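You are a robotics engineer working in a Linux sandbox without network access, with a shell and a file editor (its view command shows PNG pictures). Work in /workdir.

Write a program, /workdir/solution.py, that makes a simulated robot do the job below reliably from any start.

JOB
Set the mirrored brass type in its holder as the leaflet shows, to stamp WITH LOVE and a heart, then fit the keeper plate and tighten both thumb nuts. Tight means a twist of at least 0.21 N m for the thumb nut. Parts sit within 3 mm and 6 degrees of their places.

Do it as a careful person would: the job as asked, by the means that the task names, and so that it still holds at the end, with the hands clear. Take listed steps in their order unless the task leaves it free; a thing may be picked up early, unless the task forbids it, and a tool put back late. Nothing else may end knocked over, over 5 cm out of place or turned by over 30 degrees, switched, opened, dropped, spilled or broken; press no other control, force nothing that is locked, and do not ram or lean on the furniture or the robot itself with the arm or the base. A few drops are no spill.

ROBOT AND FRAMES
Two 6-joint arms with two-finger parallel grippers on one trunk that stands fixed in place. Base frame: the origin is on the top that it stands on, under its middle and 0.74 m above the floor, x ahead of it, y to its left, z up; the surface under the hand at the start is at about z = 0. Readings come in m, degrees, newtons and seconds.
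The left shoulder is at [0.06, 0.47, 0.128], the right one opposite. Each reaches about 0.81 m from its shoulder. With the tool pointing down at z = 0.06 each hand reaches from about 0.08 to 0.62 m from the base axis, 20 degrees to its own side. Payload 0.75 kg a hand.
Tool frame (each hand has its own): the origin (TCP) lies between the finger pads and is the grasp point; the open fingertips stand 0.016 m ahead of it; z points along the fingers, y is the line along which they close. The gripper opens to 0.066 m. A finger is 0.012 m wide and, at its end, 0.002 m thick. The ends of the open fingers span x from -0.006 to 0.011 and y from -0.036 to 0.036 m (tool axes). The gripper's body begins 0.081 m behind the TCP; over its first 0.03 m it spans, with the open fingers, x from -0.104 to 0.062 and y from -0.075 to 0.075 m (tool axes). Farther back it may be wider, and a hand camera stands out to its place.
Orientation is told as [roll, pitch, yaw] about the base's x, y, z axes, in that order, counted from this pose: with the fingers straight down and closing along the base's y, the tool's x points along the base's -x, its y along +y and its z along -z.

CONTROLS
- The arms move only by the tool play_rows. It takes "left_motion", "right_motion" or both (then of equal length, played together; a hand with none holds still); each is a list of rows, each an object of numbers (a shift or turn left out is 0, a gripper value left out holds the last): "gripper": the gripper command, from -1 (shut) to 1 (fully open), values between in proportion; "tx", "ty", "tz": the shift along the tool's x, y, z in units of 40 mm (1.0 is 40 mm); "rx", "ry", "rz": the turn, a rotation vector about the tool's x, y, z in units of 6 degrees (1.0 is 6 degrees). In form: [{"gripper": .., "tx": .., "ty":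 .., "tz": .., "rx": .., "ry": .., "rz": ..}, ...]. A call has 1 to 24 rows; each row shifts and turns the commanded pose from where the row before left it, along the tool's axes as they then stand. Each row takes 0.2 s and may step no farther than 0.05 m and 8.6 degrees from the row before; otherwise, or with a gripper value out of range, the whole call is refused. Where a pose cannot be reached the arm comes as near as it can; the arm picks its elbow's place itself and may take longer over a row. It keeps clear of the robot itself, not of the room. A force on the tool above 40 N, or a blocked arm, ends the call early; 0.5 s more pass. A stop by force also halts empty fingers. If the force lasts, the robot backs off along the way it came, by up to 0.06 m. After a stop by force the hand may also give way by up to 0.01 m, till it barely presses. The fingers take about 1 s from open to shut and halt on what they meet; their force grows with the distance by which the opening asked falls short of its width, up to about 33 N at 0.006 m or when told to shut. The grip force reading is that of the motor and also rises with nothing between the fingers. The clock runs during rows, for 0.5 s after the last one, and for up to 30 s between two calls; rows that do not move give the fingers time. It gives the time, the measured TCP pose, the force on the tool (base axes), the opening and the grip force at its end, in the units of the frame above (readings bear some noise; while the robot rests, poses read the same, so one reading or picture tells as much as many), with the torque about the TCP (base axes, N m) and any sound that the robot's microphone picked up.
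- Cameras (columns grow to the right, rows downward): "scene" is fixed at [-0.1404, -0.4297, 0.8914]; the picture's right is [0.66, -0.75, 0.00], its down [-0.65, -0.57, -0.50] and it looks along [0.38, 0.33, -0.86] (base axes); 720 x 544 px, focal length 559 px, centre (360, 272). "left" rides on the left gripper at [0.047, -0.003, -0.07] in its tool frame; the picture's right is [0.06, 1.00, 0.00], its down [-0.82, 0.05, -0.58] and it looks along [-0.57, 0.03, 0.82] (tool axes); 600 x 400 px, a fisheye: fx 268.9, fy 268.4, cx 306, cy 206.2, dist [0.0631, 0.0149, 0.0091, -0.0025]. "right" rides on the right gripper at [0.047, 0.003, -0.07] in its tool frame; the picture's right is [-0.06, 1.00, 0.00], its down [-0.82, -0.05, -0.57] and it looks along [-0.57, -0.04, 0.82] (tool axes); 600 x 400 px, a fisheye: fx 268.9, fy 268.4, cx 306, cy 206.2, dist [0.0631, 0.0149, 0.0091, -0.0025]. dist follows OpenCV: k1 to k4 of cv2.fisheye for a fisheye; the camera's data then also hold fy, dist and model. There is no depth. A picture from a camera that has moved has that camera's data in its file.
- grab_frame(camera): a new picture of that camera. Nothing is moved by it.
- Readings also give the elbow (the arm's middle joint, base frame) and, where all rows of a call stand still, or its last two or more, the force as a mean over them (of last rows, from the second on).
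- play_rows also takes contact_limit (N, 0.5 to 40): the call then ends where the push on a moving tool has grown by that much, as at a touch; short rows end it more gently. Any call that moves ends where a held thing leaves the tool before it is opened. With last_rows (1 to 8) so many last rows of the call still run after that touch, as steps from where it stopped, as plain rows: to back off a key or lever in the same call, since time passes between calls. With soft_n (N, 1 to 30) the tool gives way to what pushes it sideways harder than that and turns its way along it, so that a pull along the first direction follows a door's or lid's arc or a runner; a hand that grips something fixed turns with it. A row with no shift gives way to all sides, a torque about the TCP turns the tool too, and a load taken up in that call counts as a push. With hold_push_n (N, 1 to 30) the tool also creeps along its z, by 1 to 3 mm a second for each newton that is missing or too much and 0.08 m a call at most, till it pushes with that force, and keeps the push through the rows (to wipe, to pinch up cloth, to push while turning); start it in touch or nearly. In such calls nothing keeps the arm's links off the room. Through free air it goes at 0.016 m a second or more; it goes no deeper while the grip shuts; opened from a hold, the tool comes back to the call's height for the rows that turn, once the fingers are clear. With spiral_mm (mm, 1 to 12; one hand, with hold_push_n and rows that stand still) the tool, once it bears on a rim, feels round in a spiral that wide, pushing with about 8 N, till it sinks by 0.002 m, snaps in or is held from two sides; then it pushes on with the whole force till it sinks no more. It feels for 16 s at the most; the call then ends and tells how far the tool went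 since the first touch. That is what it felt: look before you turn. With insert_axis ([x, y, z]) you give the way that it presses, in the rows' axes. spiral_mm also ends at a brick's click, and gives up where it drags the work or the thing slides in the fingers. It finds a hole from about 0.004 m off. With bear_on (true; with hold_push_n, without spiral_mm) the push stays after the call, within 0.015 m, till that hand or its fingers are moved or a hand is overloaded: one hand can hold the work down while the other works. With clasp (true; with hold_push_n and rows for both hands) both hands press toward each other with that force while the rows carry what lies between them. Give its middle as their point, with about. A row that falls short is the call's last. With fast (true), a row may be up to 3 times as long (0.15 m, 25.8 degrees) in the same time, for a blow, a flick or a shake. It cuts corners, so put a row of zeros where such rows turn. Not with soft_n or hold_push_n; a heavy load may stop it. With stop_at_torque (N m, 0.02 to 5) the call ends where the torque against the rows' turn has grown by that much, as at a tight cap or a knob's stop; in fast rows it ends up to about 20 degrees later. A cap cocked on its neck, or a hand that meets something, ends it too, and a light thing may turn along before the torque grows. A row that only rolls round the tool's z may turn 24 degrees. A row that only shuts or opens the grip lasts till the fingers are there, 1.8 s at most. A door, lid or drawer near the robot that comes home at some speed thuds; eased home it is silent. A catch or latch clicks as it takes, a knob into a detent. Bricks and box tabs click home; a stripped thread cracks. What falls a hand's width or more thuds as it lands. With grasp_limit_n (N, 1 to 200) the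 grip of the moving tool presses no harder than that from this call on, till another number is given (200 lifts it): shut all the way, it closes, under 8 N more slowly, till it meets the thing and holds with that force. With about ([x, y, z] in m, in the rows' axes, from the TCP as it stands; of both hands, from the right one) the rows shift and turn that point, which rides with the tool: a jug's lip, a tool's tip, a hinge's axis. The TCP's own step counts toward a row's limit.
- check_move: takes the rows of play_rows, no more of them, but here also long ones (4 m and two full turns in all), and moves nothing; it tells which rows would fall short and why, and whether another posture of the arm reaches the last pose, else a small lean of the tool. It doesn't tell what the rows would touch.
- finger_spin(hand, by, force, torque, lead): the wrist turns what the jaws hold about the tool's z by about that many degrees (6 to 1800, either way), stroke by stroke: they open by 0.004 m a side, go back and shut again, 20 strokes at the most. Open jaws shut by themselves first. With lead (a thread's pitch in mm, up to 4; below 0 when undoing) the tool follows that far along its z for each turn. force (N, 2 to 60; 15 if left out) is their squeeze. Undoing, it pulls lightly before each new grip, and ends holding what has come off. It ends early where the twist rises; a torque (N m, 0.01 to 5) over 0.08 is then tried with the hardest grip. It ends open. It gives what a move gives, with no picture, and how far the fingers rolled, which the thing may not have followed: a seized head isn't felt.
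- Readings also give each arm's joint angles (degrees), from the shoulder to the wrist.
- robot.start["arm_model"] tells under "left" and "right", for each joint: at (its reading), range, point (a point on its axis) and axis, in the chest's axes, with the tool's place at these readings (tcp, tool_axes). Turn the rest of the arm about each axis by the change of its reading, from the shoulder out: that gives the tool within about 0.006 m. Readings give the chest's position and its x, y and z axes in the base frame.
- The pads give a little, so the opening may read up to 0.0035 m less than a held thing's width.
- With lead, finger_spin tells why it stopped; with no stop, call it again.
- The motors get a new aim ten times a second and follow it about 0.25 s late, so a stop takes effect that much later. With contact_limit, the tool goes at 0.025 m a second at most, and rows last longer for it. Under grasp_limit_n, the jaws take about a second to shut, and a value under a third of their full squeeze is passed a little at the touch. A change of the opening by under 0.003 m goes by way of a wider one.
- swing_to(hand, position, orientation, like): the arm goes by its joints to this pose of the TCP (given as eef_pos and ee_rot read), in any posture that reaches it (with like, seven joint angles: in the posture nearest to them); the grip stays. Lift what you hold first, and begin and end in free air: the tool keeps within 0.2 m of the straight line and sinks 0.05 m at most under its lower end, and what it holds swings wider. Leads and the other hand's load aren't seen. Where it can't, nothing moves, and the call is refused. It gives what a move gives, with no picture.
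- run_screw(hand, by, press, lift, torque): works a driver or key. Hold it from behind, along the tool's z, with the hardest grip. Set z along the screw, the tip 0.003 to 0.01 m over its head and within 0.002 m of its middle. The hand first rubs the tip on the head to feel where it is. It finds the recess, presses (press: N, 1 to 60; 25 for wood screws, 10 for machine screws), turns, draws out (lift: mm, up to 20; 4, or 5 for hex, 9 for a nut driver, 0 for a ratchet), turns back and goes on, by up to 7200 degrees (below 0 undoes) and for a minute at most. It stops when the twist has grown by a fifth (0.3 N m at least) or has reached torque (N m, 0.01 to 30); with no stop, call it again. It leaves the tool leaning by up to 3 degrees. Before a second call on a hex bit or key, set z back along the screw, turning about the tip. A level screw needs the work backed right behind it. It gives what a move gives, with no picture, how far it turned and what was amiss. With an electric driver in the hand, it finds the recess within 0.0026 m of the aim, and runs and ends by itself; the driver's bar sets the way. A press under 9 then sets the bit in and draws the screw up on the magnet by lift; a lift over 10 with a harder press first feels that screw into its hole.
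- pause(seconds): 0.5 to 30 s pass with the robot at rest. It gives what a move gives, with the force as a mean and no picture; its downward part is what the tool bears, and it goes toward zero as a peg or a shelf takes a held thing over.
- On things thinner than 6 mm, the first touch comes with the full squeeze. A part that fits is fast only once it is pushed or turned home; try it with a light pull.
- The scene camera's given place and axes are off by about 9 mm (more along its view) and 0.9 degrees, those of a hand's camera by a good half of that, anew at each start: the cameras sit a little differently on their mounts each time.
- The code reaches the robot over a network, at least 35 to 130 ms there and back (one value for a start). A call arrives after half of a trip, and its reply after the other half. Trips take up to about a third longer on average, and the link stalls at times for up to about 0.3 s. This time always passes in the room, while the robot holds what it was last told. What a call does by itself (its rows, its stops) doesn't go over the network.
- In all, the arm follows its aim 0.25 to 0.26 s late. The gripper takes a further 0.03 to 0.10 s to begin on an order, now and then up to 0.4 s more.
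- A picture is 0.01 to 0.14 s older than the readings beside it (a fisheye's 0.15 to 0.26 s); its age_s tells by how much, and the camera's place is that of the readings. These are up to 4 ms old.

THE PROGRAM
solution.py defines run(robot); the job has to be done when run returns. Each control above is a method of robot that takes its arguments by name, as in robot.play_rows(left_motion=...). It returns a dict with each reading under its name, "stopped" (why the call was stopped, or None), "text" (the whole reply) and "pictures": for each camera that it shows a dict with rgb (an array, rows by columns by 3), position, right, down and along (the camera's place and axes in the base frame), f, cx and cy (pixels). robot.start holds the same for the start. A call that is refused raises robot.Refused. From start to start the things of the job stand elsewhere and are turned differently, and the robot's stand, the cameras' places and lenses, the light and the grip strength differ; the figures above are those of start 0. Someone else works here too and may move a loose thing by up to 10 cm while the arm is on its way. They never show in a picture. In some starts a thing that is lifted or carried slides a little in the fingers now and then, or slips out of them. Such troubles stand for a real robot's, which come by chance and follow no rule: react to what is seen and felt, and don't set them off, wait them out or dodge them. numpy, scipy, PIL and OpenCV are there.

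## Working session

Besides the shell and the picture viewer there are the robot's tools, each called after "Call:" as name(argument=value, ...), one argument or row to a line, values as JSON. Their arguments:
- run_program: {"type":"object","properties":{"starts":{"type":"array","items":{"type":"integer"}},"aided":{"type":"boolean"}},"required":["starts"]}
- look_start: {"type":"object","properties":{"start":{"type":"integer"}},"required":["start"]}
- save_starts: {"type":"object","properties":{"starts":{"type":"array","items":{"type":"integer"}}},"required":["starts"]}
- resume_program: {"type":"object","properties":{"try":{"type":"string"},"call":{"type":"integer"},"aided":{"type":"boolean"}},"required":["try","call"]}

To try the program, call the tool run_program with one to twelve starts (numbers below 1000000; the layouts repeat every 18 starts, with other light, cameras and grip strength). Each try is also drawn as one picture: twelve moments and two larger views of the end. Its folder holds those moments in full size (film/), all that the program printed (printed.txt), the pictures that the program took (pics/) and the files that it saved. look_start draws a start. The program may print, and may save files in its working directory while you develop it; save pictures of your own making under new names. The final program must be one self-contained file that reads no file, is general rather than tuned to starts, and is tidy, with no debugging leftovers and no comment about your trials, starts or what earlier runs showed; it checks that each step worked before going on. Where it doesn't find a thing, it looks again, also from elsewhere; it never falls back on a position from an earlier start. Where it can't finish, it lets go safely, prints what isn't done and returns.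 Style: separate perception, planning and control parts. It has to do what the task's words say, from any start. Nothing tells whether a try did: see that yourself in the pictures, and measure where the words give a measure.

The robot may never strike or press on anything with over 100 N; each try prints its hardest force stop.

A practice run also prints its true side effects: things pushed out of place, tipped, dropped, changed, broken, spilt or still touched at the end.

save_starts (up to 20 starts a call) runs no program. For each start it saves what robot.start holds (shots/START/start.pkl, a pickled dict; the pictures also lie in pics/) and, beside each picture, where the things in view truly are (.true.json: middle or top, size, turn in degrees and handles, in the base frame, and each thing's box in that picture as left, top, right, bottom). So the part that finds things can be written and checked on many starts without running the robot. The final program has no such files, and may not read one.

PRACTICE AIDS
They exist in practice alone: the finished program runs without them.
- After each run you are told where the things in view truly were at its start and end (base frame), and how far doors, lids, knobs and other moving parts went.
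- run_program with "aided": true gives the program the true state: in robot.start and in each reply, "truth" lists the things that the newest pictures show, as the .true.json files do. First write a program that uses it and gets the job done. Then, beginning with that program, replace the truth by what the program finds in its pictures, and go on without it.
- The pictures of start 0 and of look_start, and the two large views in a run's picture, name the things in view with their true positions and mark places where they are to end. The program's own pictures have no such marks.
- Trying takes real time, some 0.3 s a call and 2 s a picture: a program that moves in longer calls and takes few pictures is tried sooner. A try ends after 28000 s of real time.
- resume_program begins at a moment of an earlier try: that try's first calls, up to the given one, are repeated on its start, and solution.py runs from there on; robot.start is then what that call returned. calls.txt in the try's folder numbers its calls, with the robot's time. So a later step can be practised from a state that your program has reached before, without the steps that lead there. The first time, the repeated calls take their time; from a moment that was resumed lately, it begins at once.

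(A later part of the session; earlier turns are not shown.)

```bash
cd /workdir; cat src/n_skills.py
```

```text
# ======================================================================================
# Control: handling things
# ======================================================================================

# Places (for the left hand), yaw, pitch and roll from which each hand looks over the table.
SURVEY = [((0.30, 0.32, 0.20), 0, 10, 0), ((0.35, 0.26, 0.16), 0, 0, 0), ((0.33, 0.08, 0.16), 0, 0, 0),
          ((0.21, 0.07, 0.15), 0, 10, 0), ((0.17, 0.24, 0.20), 0, 15, 0), ((0.26, 0.27, 0.16), 90, 0, 0),
          ((0.23, 0.04, 0.11), 90, 0, 0), ((0.26, 0.16, 0.14), -45, 0, 25), ((0.24, 0.10, 0.11), -90, 0, 0),
          ((0.24, 0.17, 0.15), -170, 0, 0), ((0.20, 0.27, 0.17), -90, 0, 0)]
PARKED = (0.24, 0.40, 0.20), 0, 0, 0
GIVE = 1 * MM  # by about this much the opening reads less than the width of what is held


class Missing(Setback):
    """A thing is not where it was thought to be."""

    def __init__(self, thing, message):
        super().__init__(f"the {thing.name or 'block'} {message}")
        self.thing = thing


def station(hand, place, yaw, pitch, roll):
    """A tool pose that is given for the left hand, mirrored for the right one."""
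    return tool_pose(np.array(place) * [1, hand.side, 1], hand.side * yaw * DEG, pitch * DEG,
                     hand.side * roll * DEG)


def survey(rig, lift):
    """Pictures of the whole table; the hands start high or parked, and end parked."""
    def go(hand, view):
        goal = hand.eye.joints(raised(station(hand, *view), lift))
        hand.follow(sweep(hand.eye, [hand.joints, goal], hand.skin), opening=FULL_OPENING, rest=1)

    pictures = []
    go(rig.hands[1], PARKED)
    for hand in rig.hands:
        for view in SURVEY:
            go(hand, view)
            pictures.append(hand.look())
        go(hand, PARKED)
    return pictures


def around(point, reach):
    return [(value - reach, value + reach) for value in point[:2]]


class Handler:
    """Takes things, carries them and puts them down, and keeps the world up to date."""

    def __init__(self, rig, world):
        self.rig, self.hands, self.world = rig, rig.hands, world
        self.origin = None  # the pose from which the last thing was taken

    def park(self, hand):
        target = station(hand, *PARKED)
        if length(hand.tool[:3, 3] - target[:3, 3]) > 30 * MM:
            self.go(hand, target)

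    def go(self, hand, target):
        thing = hand.held and hand.held.thing
        hand.rise()
        route = plan_route(Room(self.world, [thing]), hand, target, hand.skin,
                           0.6 if thing is self.world.keeper else 1.0)
        hand.follow(route, opening=None if thing else FULL_OPENING, rest=1)

    def hover(self, hand, tool):
        """Brings a hand over a tool pose and takes a picture there."""
        for other in self.hands:
            if other is not hand:
                self.park(other)
        target = lifted(tool, hand.skin)
        self.go(hand, target)
        if length(hand.tool[:3, 3] - target[:3, 3]) > 6 * MM:
            hand.move(target, rest=1)
        if length(hand.tool[:3, 3] - target[:3, 3]) > 6 * MM:
            hand.failed.append(tool)
            raise Setback(f"the {hand.name} arm fell short")
        return hand.look()

    def look_at(self, point, count, distance=0.2):
        views = plan_views(Room(self.world), self.hands, point, count, distance)
        return [self.hover(hand, tool) for hand, tool in sorted(views, key=lambda view: view[0].side)]

    def approach(self, move):
        """Measures a thing from over it; gives the Move that fits what was seen, or None."""
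        thing = move.grip.thing
        tool = thing.pose @ move.grip.tool
        picture = self.hover(move.hand, tool)
        confirmed, thing.confirmed = thing.confirmed, False
        if not self.world.examine(thing, picture) and not confirmed:
            move.hand.failed.append(tool)
            raise Missing(thing, "is not where it was")
        self.world.examine_around(thing, picture)
        return Planner(self.world, self.hands, thing, []).renew(move, tool)

    def grasp(self, move):
        """Comes down on a thing from over it and shuts the fingers on it."""
        hand, grip, thing = move.hand, move.grip, move.grip.thing
        tool = thing.pose @ grip.tool
        hand.failed.append(tool)
        hand.move(lifted(tool, hand.skin), opening=move.opening, rest=1)
        if move.opening < grip.width + 12 * MM:
            top = apply(thing.pose, thing.shape.corners())[..., 2].max()
            over = raised(tool, top + 8 * MM - apply(tool, FINGER)[:, 2].min())
            hand.move(over)
            if abs(step_between(over, hand.tool)[1]) > 0.7 * MM:
                hand.move(over)
        hand.move(tool, touch=True)
        log('pick', thing.name, hand.name, f'ease {move.ease:.2f} open {move.opening*1e3:.0f} lean {tilt_of(-tool[:3,2])/DEG:.0f} err', step_between(tool, hand.tool)/([MM]*3+[DEG]*3))
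        if hand.tool[2, 3] > tool[2, 3] + 2 * MM:
            hand.move(tool, touch=True)
        if hand.tool[2, 3] > tool[2, 3] + 5.5 * MM:
            raise Setback(f"the {hand.name} hand does not get down to the {thing.name or 'block'}")
        reached = inverse(thing.pose) @ hand.tool
        hand.grip(0)
        log('  width', f'{(hand.opening-grip.width)*1e3:.1f}', hand.read('gripper_force'))
        if abs(hand.opening + GIVE - grip.width) > (1.4 if thing.shape in (LETTER, BLANK) else 3) * MM:
            hand.grip(move.opening)
            raise Missing(thing, "is not between the fingers")
        x, _, z = step_between(grip.tool, reached)[:3]
        hand.held = Grip(thing, grip.tool @ shift(x, 0, z), grip.width, grip.square, 0)
        hand.failed.pop()

    def pick(self, move):
        self.grasp(move)
        self.origin = move.grip.thing.pose
        self.world.forget(move.grip.thing)
        move.hand.rise()
        self.check_hold(move.hand)

    def check_hold(self, hand):
        thing = hand.held.thing
        thing.pose = hand.carried
        if hand.opening < hand.held.width - GIVE - 5 * MM:
            hand.held = None
            raise Missing(thing, "has slipped out")

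    def bring(self, hand, where):
        """Carries the held thing over a pose and measures how it sits in the fingers."""
        picture = self.hover(hand, where @ hand.held.tool)
        self.check_hold(hand)
        thing = hand.held.thing
        seen = examine_held(thing, picture)
        log('  held', seen, step_between(hand.held.tool, inverse(thing.pose) @ hand.tool)/([MM]*3+[DEG]*3))
        hand.held.tool = inverse(thing.pose) @ hand.tool
        return picture

    def let_go(self, hand, where):
        """Opens the fingers on a thing that has come to rest at a pose, and goes up."""
        grip = hand.held
        hand.grip(grip.width + RELEASE)
        hand.held, grip.thing.pose, grip.thing.views = None, where, []
        hand.rise()

    def put_down(self, hand, where):
        thing = hand.held.thing
        self.bring(hand, where)
        hand.carry(raised(where, 20 * MM), raised(where, 4 * MM))
        hand.carry(raised(where, -1 * MM), step=3 * MM, touch=True)
        if hand.carried[2, 3] > where[2, 3] + 1.5 * MM:
            hand.carry(raised(where, -2 * MM), step=3 * MM, touch=True)
        log('put', thing.name, where[:3, 3]/MM, step_between(where, hand.carried)/([MM]*3+[DEG]*3))
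        if hand.carried[2, 3] > where[2, 3] + 7 * MM:
            hand.failed.append(where @ hand.held.tool)
            raise Setback(f"something is in the way of the {thing.name or 'block'}")
        if thing is not self.world.keeper:
            self.world.loose.append(thing)
        self.let_go(hand, where)


def slanted(seat, side, edge, height, angle):
    """The keeper tipped about one long edge of its window, which is so many millimetres aside and up."""
    return (shift(side * edge * MM, 0, RAIL_TOP + height * MM) @ pose(rot_y(side * angle * DEG))
            @ shift(-side * WINDOW_HALF, 0, -RAIL_TOP) @ seat)


class Fitter(Handler):
    """Fits things to the holder. Seats are poses in its frame; offsets from them are in millimetres."""

    # The keeper dips one edge of its window beside the row, lines the blocks up with it and levels out.
    COMB = (12.5, 32, 28), (12.5, 20, 28), (7, 19.5, 28), (7, 19.3, 14), (7.3, 19, 0)
    SPARE = np.array([0, 0.6])  # a block is set a little to the left, as the next one may push it back
    NUT_OPENING = 38 * MM
    FLAT = 45 * DEG  # from one of the nut's eight flats to the next
    TIGHT = 0.29  # N m; this leaves the 0.21 N m wanted after the wrist's friction and the noise of the reading

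    def __init__(self, rig, world):
        super().__init__(rig, world)
        self.row_checks = 2  # how often a check of the row is still to be tried

    def offset(self, hand, seat):
        return ((inverse(self.world.holder.pose) @ hand.carried)[:3, 3] - seat[:3, 3]) / MM

    def steer(self, hand, seat, *offsets, **options):
        """Carries the held thing through offsets from its seat; gives the offset that it reaches."""
        hand.carry(*(self.world.holder.pose @ shift(*np.array(offset) * MM) @ seat for offset in offsets), **options)
        log('   steer', np.array(offsets[-1]), self.offset(hand, seat), step_between(self.world.holder.pose @ seat, hand.carried)[3:] / DEG, hand.read('contact_force')[2])
        return self.offset(hand, seat)

    def line_up(self, hand, seat, offset, within):
        for _ in range(4):
            if (np.abs(self.steer(hand, seat, offset, step=6 * MM) - offset) < within).all():
                return

    def thread_on(self, hand, seat, spots, above, below):
        """Lowers the held thing at one spot after another till it goes down; gives that spot or None."""
        for spot in spots:
            if self.steer(hand, seat, (*spot, above), (*spot, below), step=3 * MM, touch=True)[2] < below + 3:
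                return spot
        return None

    def present(self, hand, seat):
        """Carries the held thing over a seat, and measures both it and the holder."""
        picture = self.bring(hand, self.world.holder.pose @ seat)
        if not self.world.examine_holder(picture, [hand.held.thing]):
            raise Missing(self.world.holder, "is not where it was")
        return picture

    def misread(self, hand, picture):
        """Reads the letter of the held block once more; true if it clearly is not as was thought."""
        block = hand.held.thing
        seen = copy.copy(block)
        lead = self.world.name_block(seen, [picture])
        facing = seen.pose[:3, 0] @ block.pose[:3, 0]
        log('  in hand', seen.name, round(lead, 2), round(facing, 2))
        if lead < 0.5 or seen.name == block.name and (facing > 0.7 or block.name in SYMMETRIC):
            return False
        change = inverse(block.pose) @ seen.pose
        block.name, block.pose, self.origin = seen.name, seen.pose, self.origin @ change
        hand.held.tool = inverse(change) @ hand.held.tool
        return True

    def shift_home(self, hand, seat, lift):
        """Shifts a block that is held in the slot to its seat, lifted by so much, and lets it go."""
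        aim = self.SPARE
        for within in 0.5, 0.6, 0.8, 1.0, 1.3:
            reached = self.steer(hand, seat, (*aim, lift), (*aim, -1), step=2 * MM, touch=True)[:2]
            if (np.abs(reached - self.SPARE) < (2 * within, within)).all():
                break
            aim = aim - 0.4 * (reached - self.SPARE)
        self.let_go(hand, self.world.holder.pose @ shift(*reached * MM, 0) @ seat)

    def set_block(self, hand, seat):
        world, block = self.world, hand.held.thing
        picture = self.present(hand, shift(0, 3 * MM, 0) @ seat)
        if self.misread(hand, picture):
            raise Setback("the block in the hand is another, or turned another way, than it seemed")
        world.examine_row(picture, world.row[-1:])
        taken = world.seat(world.row[-1])[1, 3] + BLOCK_HALF if world.row else -SLOT_HALF
        least, most = (np.array([taken + BLOCK_HALF, SLOT_HALF - BLOCK_HALF]) - seat[1, 3]) / MM
        aside = min(least + 3, most - 1.5)
        self.line_up(hand, seat, (0, least + 4, 40), (1.8, 1.8, 3))
        self.steer(hand, seat, (0, least + 4, 22), (0, aside, 12), step=8 * MM)
        spots = [(x, aside + y) for x, y in ((0, 0), (0, 0), (1, 0), (-1, 0), (0, -1), (2, -1), (-2, -1), (0, -2))]
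        if self.thread_on(hand, seat, spots, 11.5, 2.3) is None:
            raise Setback(f"the {block.name} does not go into the slot")
        world.row.append(block)
        self.shift_home(hand, seat, 3.5)
        picture = hand.look()
        world.examine_holder(picture)
        unseen = world.examine_row(picture, world.row)
        log('  row', [b.name for b in unseen], *[f"{b.name}:{(world.seat(b)[:2,3]-slot_pose(i)[:2,3])*1e3}{(heading(world.seat(b)[:3,0])/DEG+90)%180-90:.0f}" for i, b in enumerate(world.row)])
        if block in unseen:
            raise Missing(block, "does not stand in the slot")

    def measure_row(self):
        """How far along the slot each letter stands from its place, as the mean of two views."""
        world, views = self.world, []
        for picture in self.look_at(apply(world.holder.pose, (SLOT_FLOOR + GLYPH_TOP) * UP), 2, 0.14):
            if world.examine_holder(picture):
                unseen = world.examine_row(picture, world.row)
                views.append([world.seat(block)[1, 3] - slot_pose(index)[1, 3]
                              if block.shape is LETTER and block not in unseen else None
                              for index, block in enumerate(world.row)])
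                log('  misses', *['-' if m is None else f'{m / MM:.1f}' for m in views[-1]])
        if not views:
            raise Missing(world.holder, "is not where it was")
        seen = ([miss for miss in misses if miss is not None] for misses in zip(*views))
        return {index: np.mean(misses) for index, misses in enumerate(seen) if misses}

    def even_row(self):
        """Checks the row; blocks that have been pushed along the slot are shifted back."""
        world = self.world
        for _ in range(3):
            misses = self.measure_row()
            worst = max(misses.values(), key=abs, default=0)
            if abs(worst) < 2.1 * MM:
                return
            # The block that stands first in the way back takes the others along.
            index = (max if worst > 0 else min)(i for i, miss in misses.items() if miss * np.sign(worst) > 1.3 * MM)
            block = world.row[index]
            moves = Planner(world, self.hands, block, []).moves(block.pose, True)
            if not moves:
                break
            hand = moves[0].hand
            picture = self.hover(hand, block.pose @ moves[0].grip.tool)
            world.examine_holder(picture)
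            world.examine_row(picture, [block])
            try:
                self.grasp(moves[0])
            except Missing:
                continue
            self.shift_home(hand, slot_pose(index) @ pose(rot_z(0 if world.seat(block)[0, 0] > 0 else 180 * DEG)), 0.5)
        print("The row could not be made even.")

    def fit_keeper(self, hand, seat):
        world, self.row_checks = self.world, 2
        along = (world.seat(world.row[0])[1, 3] + world.seat(world.row[-1])[1, 3]) / 2 / MM
        room = Room(world, [world.keeper])
        side = max((1, -1), key=lambda side: room.ease(
            hand.eye, world.holder.pose @ slanted(seat, side, *self.COMB[1]) @ hand.held.tool))
        for attempt, nudge in enumerate((0, 0, 1.2, -1.2, 0, 2.2, -2.2)):
            before = hand.held.tool
            self.bring(hand, world.holder.pose @ shift(55 * MM, 0, 0) @ seat)
            picture = self.hover(hand, world.holder.pose @ seat @ hand.held.tool)
            unseen = world.examine_row(picture, world.row)
            log('  row', [b.name for b in unseen], *[f"{b.name}:{(world.seat(b)[:2,3]-slot_pose(i)[:2,3])*1e3}" for i, b in enumerate(world.row)])
            if len(unseen) > 6:
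                raise Missing(world.holder, "is not where it was")
            # An end of the keeper that was held up by the row has to go farther out.
            tipped = rotation_vector(seat @ before @ inverse(seat @ hand.held.tool))[0]
            log('  keeper', attempt, side, along, tipped / DEG)
            along += 1.3 * np.sign(tipped) if attempt and abs(tipped) > 1.2 * DEG else 0
            stages = [shift(0, (along + nudge) * MM, 0) @ slanted(seat, side, *stage) for stage in self.COMB]
            hand.carry(world.holder.pose @ raised(stages[0], 8 * MM))
            self.line_up(hand, stages[0], (0, 0, 0), (1.5, 1.2, 2))
            hand.carry(*(world.holder.pose @ stage for stage in stages[1:]), step=3 * MM, touch=True)
            log('  combed', self.offset(hand, seat), hand.read('contact_force')[2])
            spots = [(x, y + (along + nudge) / 2) for x, y in ((0, 0), (1, 0), (-1, 0), (0, 1.2), (0, -1.2))]
            spot = self.thread_on(hand, seat, spots, 19, 11) if self.offset(hand, seat)[2] < 21.3 else None
            if spot and self.thread_on(hand, seat, [spot] * 2, 8, 1):
                world.fitted.append(world.keeper)
                self.let_go(hand, world.holder.pose @ seat)
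                return
        raise Setback("the keeper does not go over the row and the studs")

    def start_nut(self, hand, seat):
        """Puts the held nut on a stud."""
        world, nut = self.world, hand.held.thing
        self.present(hand, seat)
        self.line_up(hand, seat, (0, 0, 4), (0.8, 0.8, 2))
        ring = [(math.cos(angle), math.sin(angle)) for angle in np.arange(5) * 144 * DEG]
        spots = [(0, 0)] * 2 + [(radius * x, radius * y) for radius in (1.2, 2.4) for x, y in ring]
        if self.thread_on(hand, seat, spots, 2.5, -5.5) is None:
            raise Setback("the nut does not go onto the stud")
        world.fitted.append(nut)
        world.travel[nut] = THREAD_LENGTH
        self.let_go(hand, world.holder.pose @ seat)

    def find_nut(self, hand, nut, wrist):
        """Measures the holder and a nut from over its stud; false if the nut is not seen to sit square."""
        picture = self.hover(hand, over_nut(hand.eye, self.world.on_stud(nut), wrist))
        if not self.world.examine_holder(picture):
            raise Missing(self.world.holder, "is not where it was")
        return self.world.examine_nut(picture, nut)

    def pinch_nut(self, hand, nut, aside=0.0):
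        """Shuts the fingers on a nut on its stud, with the wrist as it stands."""
        tool = over_nut(hand.eye, nut.pose, hand.joints[5]) @ shift(-aside, 0, 0)
        for _ in range(2):
            if length(hand.tool[:3, 3] - tool[:3, 3]) > 1.5 * MM:
                hand.move(tool, opening=self.NUT_OPENING, touch=True)
        hand.grip(0)
        log('  pinch', step_between(tool, hand.tool)[:3] / MM, round(hand.opening / MM, 1))
        width = hand.opening
        if abs(width - 25.5 * MM) > 3.5 * MM:
            hand.grip(self.NUT_OPENING)
            raise Missing(nut, "is not on its stud") if width < 10 * MM else Setback("the fingers miss the nut")

    def stroke(self, hand, nut, wrist):
        """Turns a nut till the wrist has an angle, slowly where it may come home; true if it gets firm."""
        self.pinch_nut(hand, nut)
        start = hand.joints[5]
        if wrist < start:
            firm = hand.roll(wrist - start, 12 * DEG)
        elif self.world.travel[nut] > THREAD * ((wrist - start) / (360 * DEG) + 0.7):
            firm = hand.roll(wrist - start, 20 * DEG, torque=0.2)
        else:
            firm = hand.roll(wrist - start, 4 * DEG, torque=0.1)
        self.world.run_down(nut, hand.joints[5] - start)
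        log('  stroke', firm, round((hand.joints[5] - start) / DEG), round(hand.twist, 2), round(hand.opening / MM, 1), round(self.world.travel[nut] / MM, 1))
        hand.grip(self.NUT_OPENING)
        return firm

    def wind_back(self, hand, wrist):
        """Rolls the open hand back to about this angle, so that it again faces two of the nut's flats."""
        flats = math.floor((hand.joints[5] - wrist) / self.FLAT + 0.2)
        if flats > 0:
            hand.roll(-flats * self.FLAT)

    def back_off(self, hand, nut, first, last):
        """Turns a nut backward till it leaves the thread, so that it can settle square on it."""
        turns = (THREAD_LENGTH - self.world.travel[nut]) / THREAD
        for _ in range(1 + math.ceil(turns * 360 * DEG / (last - first))):
            hand.roll(last - hand.joints[5])
            self.stroke(hand, nut, first)

    def pull_tight(self, hand, nut):
        """Turns a nut bit by bit with the middle of the pads; true once it has twice withstood enough."""
        self.pinch_nut(hand, nut, PAD[0, 3])
        twists = []
        while len(twists) < 20 and sum(twist > self.TIGHT for twist in twists) < 2 and hand.opening > 23 * MM:
            hand.roll(2.5 * DEG, rest=2)
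            twists.append(hand.twist)
        log('  pulled', np.array(twists), hand.opening / MM)
        hand.grip(self.NUT_OPENING)
        return sum(twist > self.TIGHT for twist in twists) >= 2

    def tighten(self, nut):
        """Runs a nut down stroke by stroke and pulls it tight."""
        world = self.world
        hand, first, last = plan_strokes(Room(world, world.fitted), self.hands, world.on_stud(nut))
        log('  strokes', hand.name, round(first / DEG), round(last / DEG))
        for _ in range(2):
            if self.find_nut(hand, nut, first) or world.travel[nut] < THREAD_LENGTH / 2:
                break
            self.back_off(hand, nut, first, last)
        turns = max(world.travel[nut], 0) / THREAD + 2
        for _ in range(math.ceil(turns * 360 * DEG / (last - first))):
            self.wind_back(hand, first)
            if self.stroke(hand, nut, last):
                self.wind_back(hand, first)
                self.find_nut(hand, nut, hand.joints[5])
                if self.pull_tight(hand, nut):
                    break
        else:
            raise Setback("the nut does not get tight")
        if world.travel[nut] > THREAD_LENGTH / 2:
            self.back_off(hand, nut, first, last)
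            raise Setback("the nut jams above the keeper")
        world.tight.append(nut)
```

```bash
cd /workdir; cat src/f_world.py src/m_control.py
```

```text
# ======================================================================================
# Perception: what is where
# ======================================================================================

TABLE = ((-0.06, 0.62), (-0.56, 0.56))
HOLDER_TRUST = stiffness(2 * MM, 0.7 * MM, 0.4 * MM, [0.15 * DEG] * 2, 1.5 * DEG)
PUSHED = stiffness([8 * MM] * 2, 0.5 * MM, [0.2 * DEG] * 2, 4 * DEG)
IN_FINGERS = stiffness(3 * MM, 0.5 * MM, 2 * MM, 3 * DEG, 7 * DEG, 2 * DEG)
PAD = shift(3.5 * MM, 0, 13 * MM)  # where the fingers hold a thing, in the tool frame


def slot_pose(index):
    """The place of a block of the row, in the holder's frame."""
    return shift(0, (index - (len(ROW) - 1) / 2) * PITCH, SLOT_FLOOR)


class World:
    """The things on the table, as far as they have been seen."""

    def __init__(self, poses, leaflet, feet):
        self.board, self.leaflet = poses["board"], leaflet
        self.holder = Thing(HOLDER, poses["holder"], "holder")
        self.keeper = Thing(KEEPER, poses["keeper"], "keeper")
        self.anchor = poses["holder"]  # the holder's pose as it was seen from many sides
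        self.loose = []  # blocks and nuts that lie about
        self.row = []  # the blocks in the slot, from right to left
        self.fitted = []  # the keeper and the nuts, once they are on the holder
        self.travel = {}  # how far each nut on a stud has yet to run down
        self.tight = []  # the nuts that have been tightened
        self.fixtures = [(self.board, [BOARD] + RESTS), (leaflet, [box(20, 215, -10, 310, x=17)]),
                         (np.eye(4), POST_FOOT), (POST_LEAN, POST)]
        self.fixtures += [(shift(foot[0], foot[1], 0), ARM_FOOT) for foot in feet]

    @property
    def blocks(self):
        return [thing for thing in self.loose if thing.shape is not NUT]

    @property
    def nuts(self):
        return [thing for thing in self.loose if thing.shape is NUT]

    @property
    def holder_shape(self):
        return CLOSED_HOLDER if self.keeper in self.fitted else OPEN_HOLDER

    def solids(self, without=()):
        """Poses and boxes of everything that may be in the way."""
        things = dict.fromkeys([self.holder, self.keeper] + self.loose + self.row + self.fitted)
        return (self.fixtures + [(self.holder.pose, STUDS)]
                + [(t.pose, t.shape.solid) for t in things if t not in without])

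    def ground(self, points):
        """Height of what lies under points: the table, the board, the holder's rails or the keeper."""
        height = np.zeros(points.shape[:-1])
        for where, top in ((self.board, BOARD[1]), (self.holder.pose, (22 * MM, 128 * MM, RAIL_TOP)),
                           (self.keeper.pose, (21 * MM, 128 * MM, KEEPER.height))):
            local = apply(inverse(where), points)
            over = (np.abs(local[..., :2]) < top[:2]).all(-1)
            height = np.maximum(height, over * (points[..., 2] - local[..., 2] + top[2]))
        return height

    def taken(self, points):
        """Which points lie in grey things or behind the leaflet."""
        local = apply(inverse(self.leaflet), points)
        result = (local[..., 0] > -8 * MM) & (np.abs(local[..., 1]) < 0.225)
        for where, boxes in self.fixtures[2:] + [(t.pose, t.shape.solid) for t in [self.holder, self.keeper] + self.nuts]:
            result |= box_distance(apply(inverse(where), points), np.array(boxes)).min(-1) < 11 * MM
        return result

    def forget(self, thing):
        for things in self.loose, self.row, self.fitted:
            if thing in things:
                things.remove(thing)

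    def find_bars(self, pictures):
        """Finds the holder and the keeper anew, in case that they have been moved."""
        where = find_bar(pictures, self.holder_shape, self.board, HOLDER_HEIGHTS, hints=[self.anchor])
        if where is None:
            raise Setback("the holder is not to be seen")
        self.anchor = where if where[:3, 0] @ self.anchor[:3, 0] > 0 else where @ pose(rot_z(180 * DEG))
        self.move_holder(self.anchor)
        if self.keeper not in self.fitted:
            found = find_bar(pictures, KEEPER, self.board, KEEPER_HEIGHTS, where, [self.keeper.pose])
            self.keeper.pose = self.keeper.pose if found is None else found

    def take_stock(self, pictures, area=TABLE):
        """Forgets what the pictures no longer show in an area and adds what is new there."""
        for thing in list(self.loose):
            views = best_views(pictures, thing.middle, 3)
            if views and all(low < v < high for v, (low, high) in zip(thing.middle, area)):
                if not self.refit(thing, views, (5, 2.5), 3 * MM):
                    self.loose.remove(thing)
        for block in find_blocks(pictures, area, self.ground, self.blocks + self.row):
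            if not self.taken(block.middle[None])[0] or block.middle[0] < self.leaflet[0, 3] + 0.01:
                self.name_block(block, best_views(pictures, block.middle + 15 * MM * UP, 3))
                self.loose.append(block)
        wanted = 2 - sum(thing.shape is NUT for thing in self.loose + self.fitted)
        if wanted > 0:
            self.loose += find_nuts(pictures, area, self.board, self.ground, self.taken)[:wanted]

    def refit(self, thing, pictures, reaches, within):
        """Fits a loose thing anew; false if it is not seen within this distance of its place."""
        near = [t for t in self.loose if t is not thing and length(t.middle - thing.middle) < 60 * MM]
        views = [p.without([t for t in near if length(t.middle - p.camera[:3, 3])
                            < length(thing.middle - p.camera[:3, 3])]) for p in pictures]
        trial = copy.copy(thing)
        if thing.shape is NUT:
            share = fit_nut(views, trial, reaches, trust_about(thing.pose, ON_TABLE if thing.standing else LOOSELY))
        else:
            share = fit_block(views, trial, reaches, trust_about(thing.pose, ON_TABLE))
        if share < 0.4 or length(trial.middle - thing.middle) > within:
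            return False
        thing.pose = trial.pose
        return True

    def name_block(self, block, pictures):
        """Reads the letter of a standing block; gives by how much it beats the next likeliest."""
        if not block.standing or not pictures:
            return 0.0
        if block.shape is BLANK:
            block.name = "blank"
            return 1.0
        readings = read_letter(pictures, block.pose)
        first, second = sorted(readings, key=lambda name: -readings[name][0])[:2]
        block.name = first if readings[first][0] > 0.6 else None
        block.pose = readings[first][1] if block.name else block.pose
        return (readings[first][0] - readings[second][0]) / (1.02 - readings[second][0]) if block.name else 0.0

    def examine(self, thing, picture):
        """Measures a loose thing from close by; false if it is not there."""
        if thing is self.keeper:
            where, share = fit_shape([picture.without(self.loose)], KEEPER, thing.pose, (8, 4, 2), HOLDER_TRUST)
            thing.pose = where if share > 0.5 else thing.pose
            return share > 0.5
        if thing.shape is NUT:
            found, share = search_nut([picture], thing.middle + 6 * MM * UP, self.board, self.ground)
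            if share < 0.5:
                return False
            thing.pose, thing.sure = found.pose, True
            return True
        name, thing.name = thing.name, None
        there = thing.standing and self.refit(thing, [picture], (9, 4, 2.5), 5 * MM)
        if not there or thing.shape is BLANK:
            others = [block for block in self.blocks + self.row if block is not thing]
            found, area = search_block([picture], thing.middle, self.ground, others)
            if area < 100:
                thing.name = name
                return False
            if length(found.middle - thing.middle) < 9 * MM and thing.views:
                found, _ = search_block([picture] + thing.views, thing.middle, self.ground, others)
            thing.shape, thing.pose, thing.views = found.shape, found.pose, found.views
        thing.views = thing.views + [picture]
        lead = self.name_block(thing, [picture])
        thing.sure = lead > 0.5 or (thing.sure and thing.name == name)
        self.refit(thing, [picture], (3, 2), 5 * MM)
        return True

    def examine_around(self, thing, picture):
        """Measures the blocks next to a thing."""
        for other in self.blocks:
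            if other is not thing and length(other.middle - thing.middle) < 45 * MM:
                self.refit(other, [picture], (4, 2.5), 3 * MM)

    def move_holder(self, where):
        change = where @ inverse(self.holder.pose)
        for thing in [self.holder] + self.row + self.fitted:
            thing.pose = change @ thing.pose

    def examine_holder(self, picture, held=()):
        """Measures the holder from close by, also if it has been pushed a little; false if it is not there."""
        def fit(start):
            self.move_holder(start)
            view = picture.without([*self.row, *self.fitted[1:], *self.loose, *held])
            where, share = fit_shape([view.without(self.fitted)], HOLDER, start, (6, 3, 2), HOLDER_TRUST)
            return where, share, share + fit_shape([view], self.holder_shape, where, (3,), HOLDER_TRUST)[1]

        first, whole = self.anchor, picture.without([*self.row, *self.loose, *held])
        best = fit(first)
        for along in 0, 8 * MM, -8 * MM:
            pushed, _ = fit_shape([whole], self.holder_shape, first @ shift(0, along, 0), (20, 10, 5), PUSHED)
            if length(apply(pushed, STUDS) - apply(best[0], STUDS)).max() > 2.5 * MM:
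                trial = fit(pushed)
                if trial[1] > 0.4 and trial[2] > best[2] + 0.09:
                    self.anchor, best = trial[0], trial
        log('  holder', step_between(first, best[0])/([MM]*3+[DEG]*3), round(best[1], 2), 'PUSHED' * (self.anchor is not first), round(best[2], 2), 0)
        self.move_holder(best[0] if best[1] > 0.33 else first)
        return best[1] > 0.33

    def examine_row(self, picture, blocks):
        """Measures blocks in the slot by their letters; gives those that were not seen there."""
        unseen = []
        for block in blocks:
            if block.shape is LETTER:
                upright = self.holder.pose @ self.seat(block)
                likeness, where = read_letter([picture], upright, (0,), [block.name])[block.name]
                trial = Thing(LETTER, where, block.name)
                if likeness < 0.7 or fit_glyph([picture], trial) < 0.5:
                    unseen.append(block)
                else:
                    block.pose = trial.pose
        return unseen

    def examine_nut(self, picture, nut):
        """Measures a nut on its stud; false if it is not seen to sit square there."""
        expected = self.on_stud(nut)
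        trust = stiffness([2 * MM] * 2, 0.3 * MM, [0.5 * DEG] * 3)
        trials = [Thing(NUT, expected @ shift(x * MM, y * MM, 0)) for x, y in ((0, 0), (2, 0), (-2, 0), (0, 2), (0, -2))]
        shares = [fit_nut([picture], trial, (5, 3, 2), trust, None) for trial in trials]
        log('  nut', np.round(shares, 2), step_between(expected, trials[np.argmax(shares)].pose)[:3] / MM)
        nut.pose = trials[np.argmax(shares)].pose if max(shares) > 0.4 else expected
        return max(shares) > 0.4

    def on_stud(self, nut):
        """The pose that a nut should have on its stud."""
        stud = math.copysign(STUD_OFFSET, self.seat(nut)[1, 3])
        return self.holder.pose @ shift(0, stud, KEEPER_TOP + max(self.travel[nut], 0))

    def run_down(self, nut, angle):
        """Notes that a nut has been turned clockwise by an angle."""
        before = max(self.travel[nut], 0)
        self.travel[nut] = min(self.travel[nut] - THREAD * angle / (360 * DEG), THREAD_LENGTH)
        nut.pose = nut.pose @ shift(0, 0, max(self.travel[nut], 0) - before)

    def seat(self, block):
        """The pose, in the holder's frame, of a block that stands on the floor of the slot."""
        local = inverse(self.holder.pose) @ block.pose
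        return pose(rot_z(heading(local[:3, 0])), (local[0, 3], local[1, 3], SLOT_FLOOR))


def examine_held(thing, picture):
    """Measures how a thing sits in the fingers; false if it is not seen there."""
    tool = picture.camera @ inverse(picture.eye.mount)
    trust = trust_about(thing.pose, IN_FINGERS, tool @ PAD)
    for reaches in (7, 3, 2), (20, 12, 6, 3, 2):
        trial = copy.copy(thing)
        if thing.shape is KEEPER:
            trial.pose, share = fit_shape([picture], KEEPER, thing.pose, reaches, trust)
            # Only its far end is seen, which is too little to tell a small shift along its length.
            if abs(step_between(thing.pose, trial.pose)[1]) < 4.5 * MM:
                firm = trust + stiffness(1, 0.03 * MM, [1] * 4)
                trial.pose, _ = fit_shape([picture], KEEPER, thing.pose, reaches, firm)
        else:
            share = (fit_nut if thing.shape is NUT else fit_block)([picture], trial, reaches, trust)
        if share > 0.5:
            thing.pose = trial.pose
            return True
    return False


# ======================================================================================
# Control: the arms
# ======================================================================================

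class Rig:
    """The robot with its latest readings and its two hands."""

    def __init__(self, robot):
        self.robot, self.readings = robot, robot.start
        self.hands = [Hand(self, "left", 1), Hand(self, "right", -1)]

    def call(self, control, **arguments):
        try:
            reply = getattr(self.robot, control)(**arguments)
        except self.robot.Refused as refusal:
            raise Setback(f"{control} was refused: {refusal}") from refusal
        if "left_eef_pos" in reply:
            self.readings = reply
        return reply


class Hand:
    """One arm, moved by true poses.

    Friction lets each joint stand still while its command crosses a dead band. The hand keeps
    track of how far the command lies from the middle of that band (the lead) and takes up the slack.
    """

    STILL = np.array([0.06, 0.08, 0.1, 0.1, 0.1, 0.1]) * DEG

    def __init__(self, rig, name, side):
        self.rig, self.name, self.side = rig, name, side
        self.linkage = Linkage(rig.readings, name)
        self.eye = Eye(self.linkage, rig.readings["pictures"][name], self.read_pose())
        self.lead = np.zeros(6)
        self.held = None  # the Grip on what the hand holds
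        self.failed = []  # tool poses at which a grasp has failed

    def read(self, key):
        return self.rig.readings[f"{self.name}_{key}"]

    def read_pose(self):
        roll, pitch, yaw = np.array(self.read("ee_rot")) * DEG
        return tool_pose(self.read("eef_pos"), yaw, pitch, roll)

    @property
    def joints(self):
        return self.linkage.solve(self.read_pose())

    @property
    def tool(self):
        return self.eye.tool(self.joints)

    @property
    def opening(self):
        return self.read("gripper_width")

    @property
    def twist(self):
        """The torque, friction included, with which the wrist rolls clockwise."""
        return float(-self.read_pose()[:3, 2] @ self.read("ft_torque"))

    @property
    def carried(self):
        """The pose of the thing that is held."""
        return self.tool @ inverse(self.held.tool)

    @property
    def skin(self):
        """Points on the fingers and on what they hold."""
        if self.held:
            return np.vstack([finger_skin(self.held.width), self.held.load])
        return finger_skin(FULL_OPENING)

    def look(self):
        data = self.rig.call("grab_frame", camera=self.name)["pictures"][self.name]
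        picture = Picture(data["rgb"], self.eye, self.joints, self.opening)
        picture.cover_fingers()
        return picture

    def send(self, rows, **options):
        """Plays rows; false if the torque that was asked for has ended them."""
        for start in range(0, len(rows), 24):
            reply = self.rig.call("play_rows", **{f"{self.name}_motion": rows[start:start + 24]}, **options)
            if reply["stopped"]:
                self.lead = np.zeros(6)
                if "stop_at_torque" in options and "torque" in reply["stopped"]:
                    return False
                raise Setback(f"the {self.name} arm was stopped: {reply['stopped']}")
        return True

    def grip(self, opening):
        self.send([{"gripper": 2 * opening / FULL_OPENING - 1}])

    def roll(self, angle, step=24 * DEG, torque=None, rest=0):
        """Rolls the wrist alone, clockwise as seen from above; true if that torque has stopped it."""
        count = max(math.ceil(abs(angle) / step), 1)
        rows = [{"rz": float(angle / count / (6 * DEG))}] * count + [{}] * rest
        if not self.send(rows, **({"stop_at_torque": torque} if torque else {})):
            return True
        self.lead[5] = math.copysign(self.dead_band(self.joints)[1][5], angle)
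        return False

    def dead_band(self, joints):
        """Middle and half width of each joint's dead band; the shoulder's grows with the reach."""
        upper, fore, _ = self.linkage.links
        reach = upper * math.sin(joints[1]) + fore * math.sin(joints[1] + joints[2]) - 0.45
        return (np.array([0, -3.4 * reach, 0, 0, 0, 0]) * DEG,
                np.array([0.3, 0.58 + 1.3 * reach, 0.4, 0.12, 0.13, 0.27]) * DEG)

    def follow(self, goals, opening=None, touch=False, rest=0):
        """Leads the joints through a list of goals; with touch, something may hold them back."""
        first = self.joints
        at, side = first, np.zeros(6)
        commands = [first + self.dead_band(first)[0] + self.lead]
        for goal in goals:
            moves = np.abs(goal - at) > self.STILL
            side, at = np.where(moves, np.sign(goal - at), side), np.where(moves, goal, at)
            for joints in [first, goal] if len(commands) == 1 and len(goals) > 1 else [goal]:
                middle, band = self.dead_band(joints)
                commands.append(joints + middle + side * band)
        poses = [self.linkage.forward(command) for command in commands]
        steps = [step_between(a, b) / ([40 * MM] * 3 + [6 * DEG] * 3) for a, b in zip(poses, poses[1:])]
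        rows = [dict(zip(("tx", "ty", "tz", "rx", "ry", "rz"), map(float, step))) for step in steps]
        if opening is not None:
            rows[0]["gripper"] = 2 * opening / FULL_OPENING - 1
        self.send(rows + [{}] * rest, fast=any(length(s[:3]) > 1.24 or length(s[3:]) > 1.42 for s in steps))
        middle, band = self.dead_band(self.joints)
        self.lead = commands[-1] - middle - self.joints
        if not touch:
            travel = np.abs(self.joints - first)
            driven = (side != 0) & (travel > self.STILL)
            surprise = np.where(driven, side * band, np.clip(self.lead, -band, band)) - self.lead
            self.lead += surprise * (1 if travel.max() > 12 * DEG or np.abs(surprise).max() > 0.9 * DEG else 0.5)

    def move(self, *targets, step=12 * MM, **options):
        """Goes through tool poses on straight lines."""
        poses = (self.tool,) + targets
        goals = [goal for a, b in zip(poses, poses[1:]) for goal in straight(self.eye, a, b, step)]
        self.follow(eased(self.joints, goals), **options)

    def carry(self, *targets, **options):
        """The same with poses of the thing that is held."""
        self.move(*(target @ self.held.tool for target in targets), **options)

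    def rise(self):
        """Goes straight up to the height for travel."""
        target = lifted(self.tool, self.skin)
        if target[2, 3] > self.tool[2, 3] + 5 * MM:
            self.move(target, step=15 * MM, rest=1)
```

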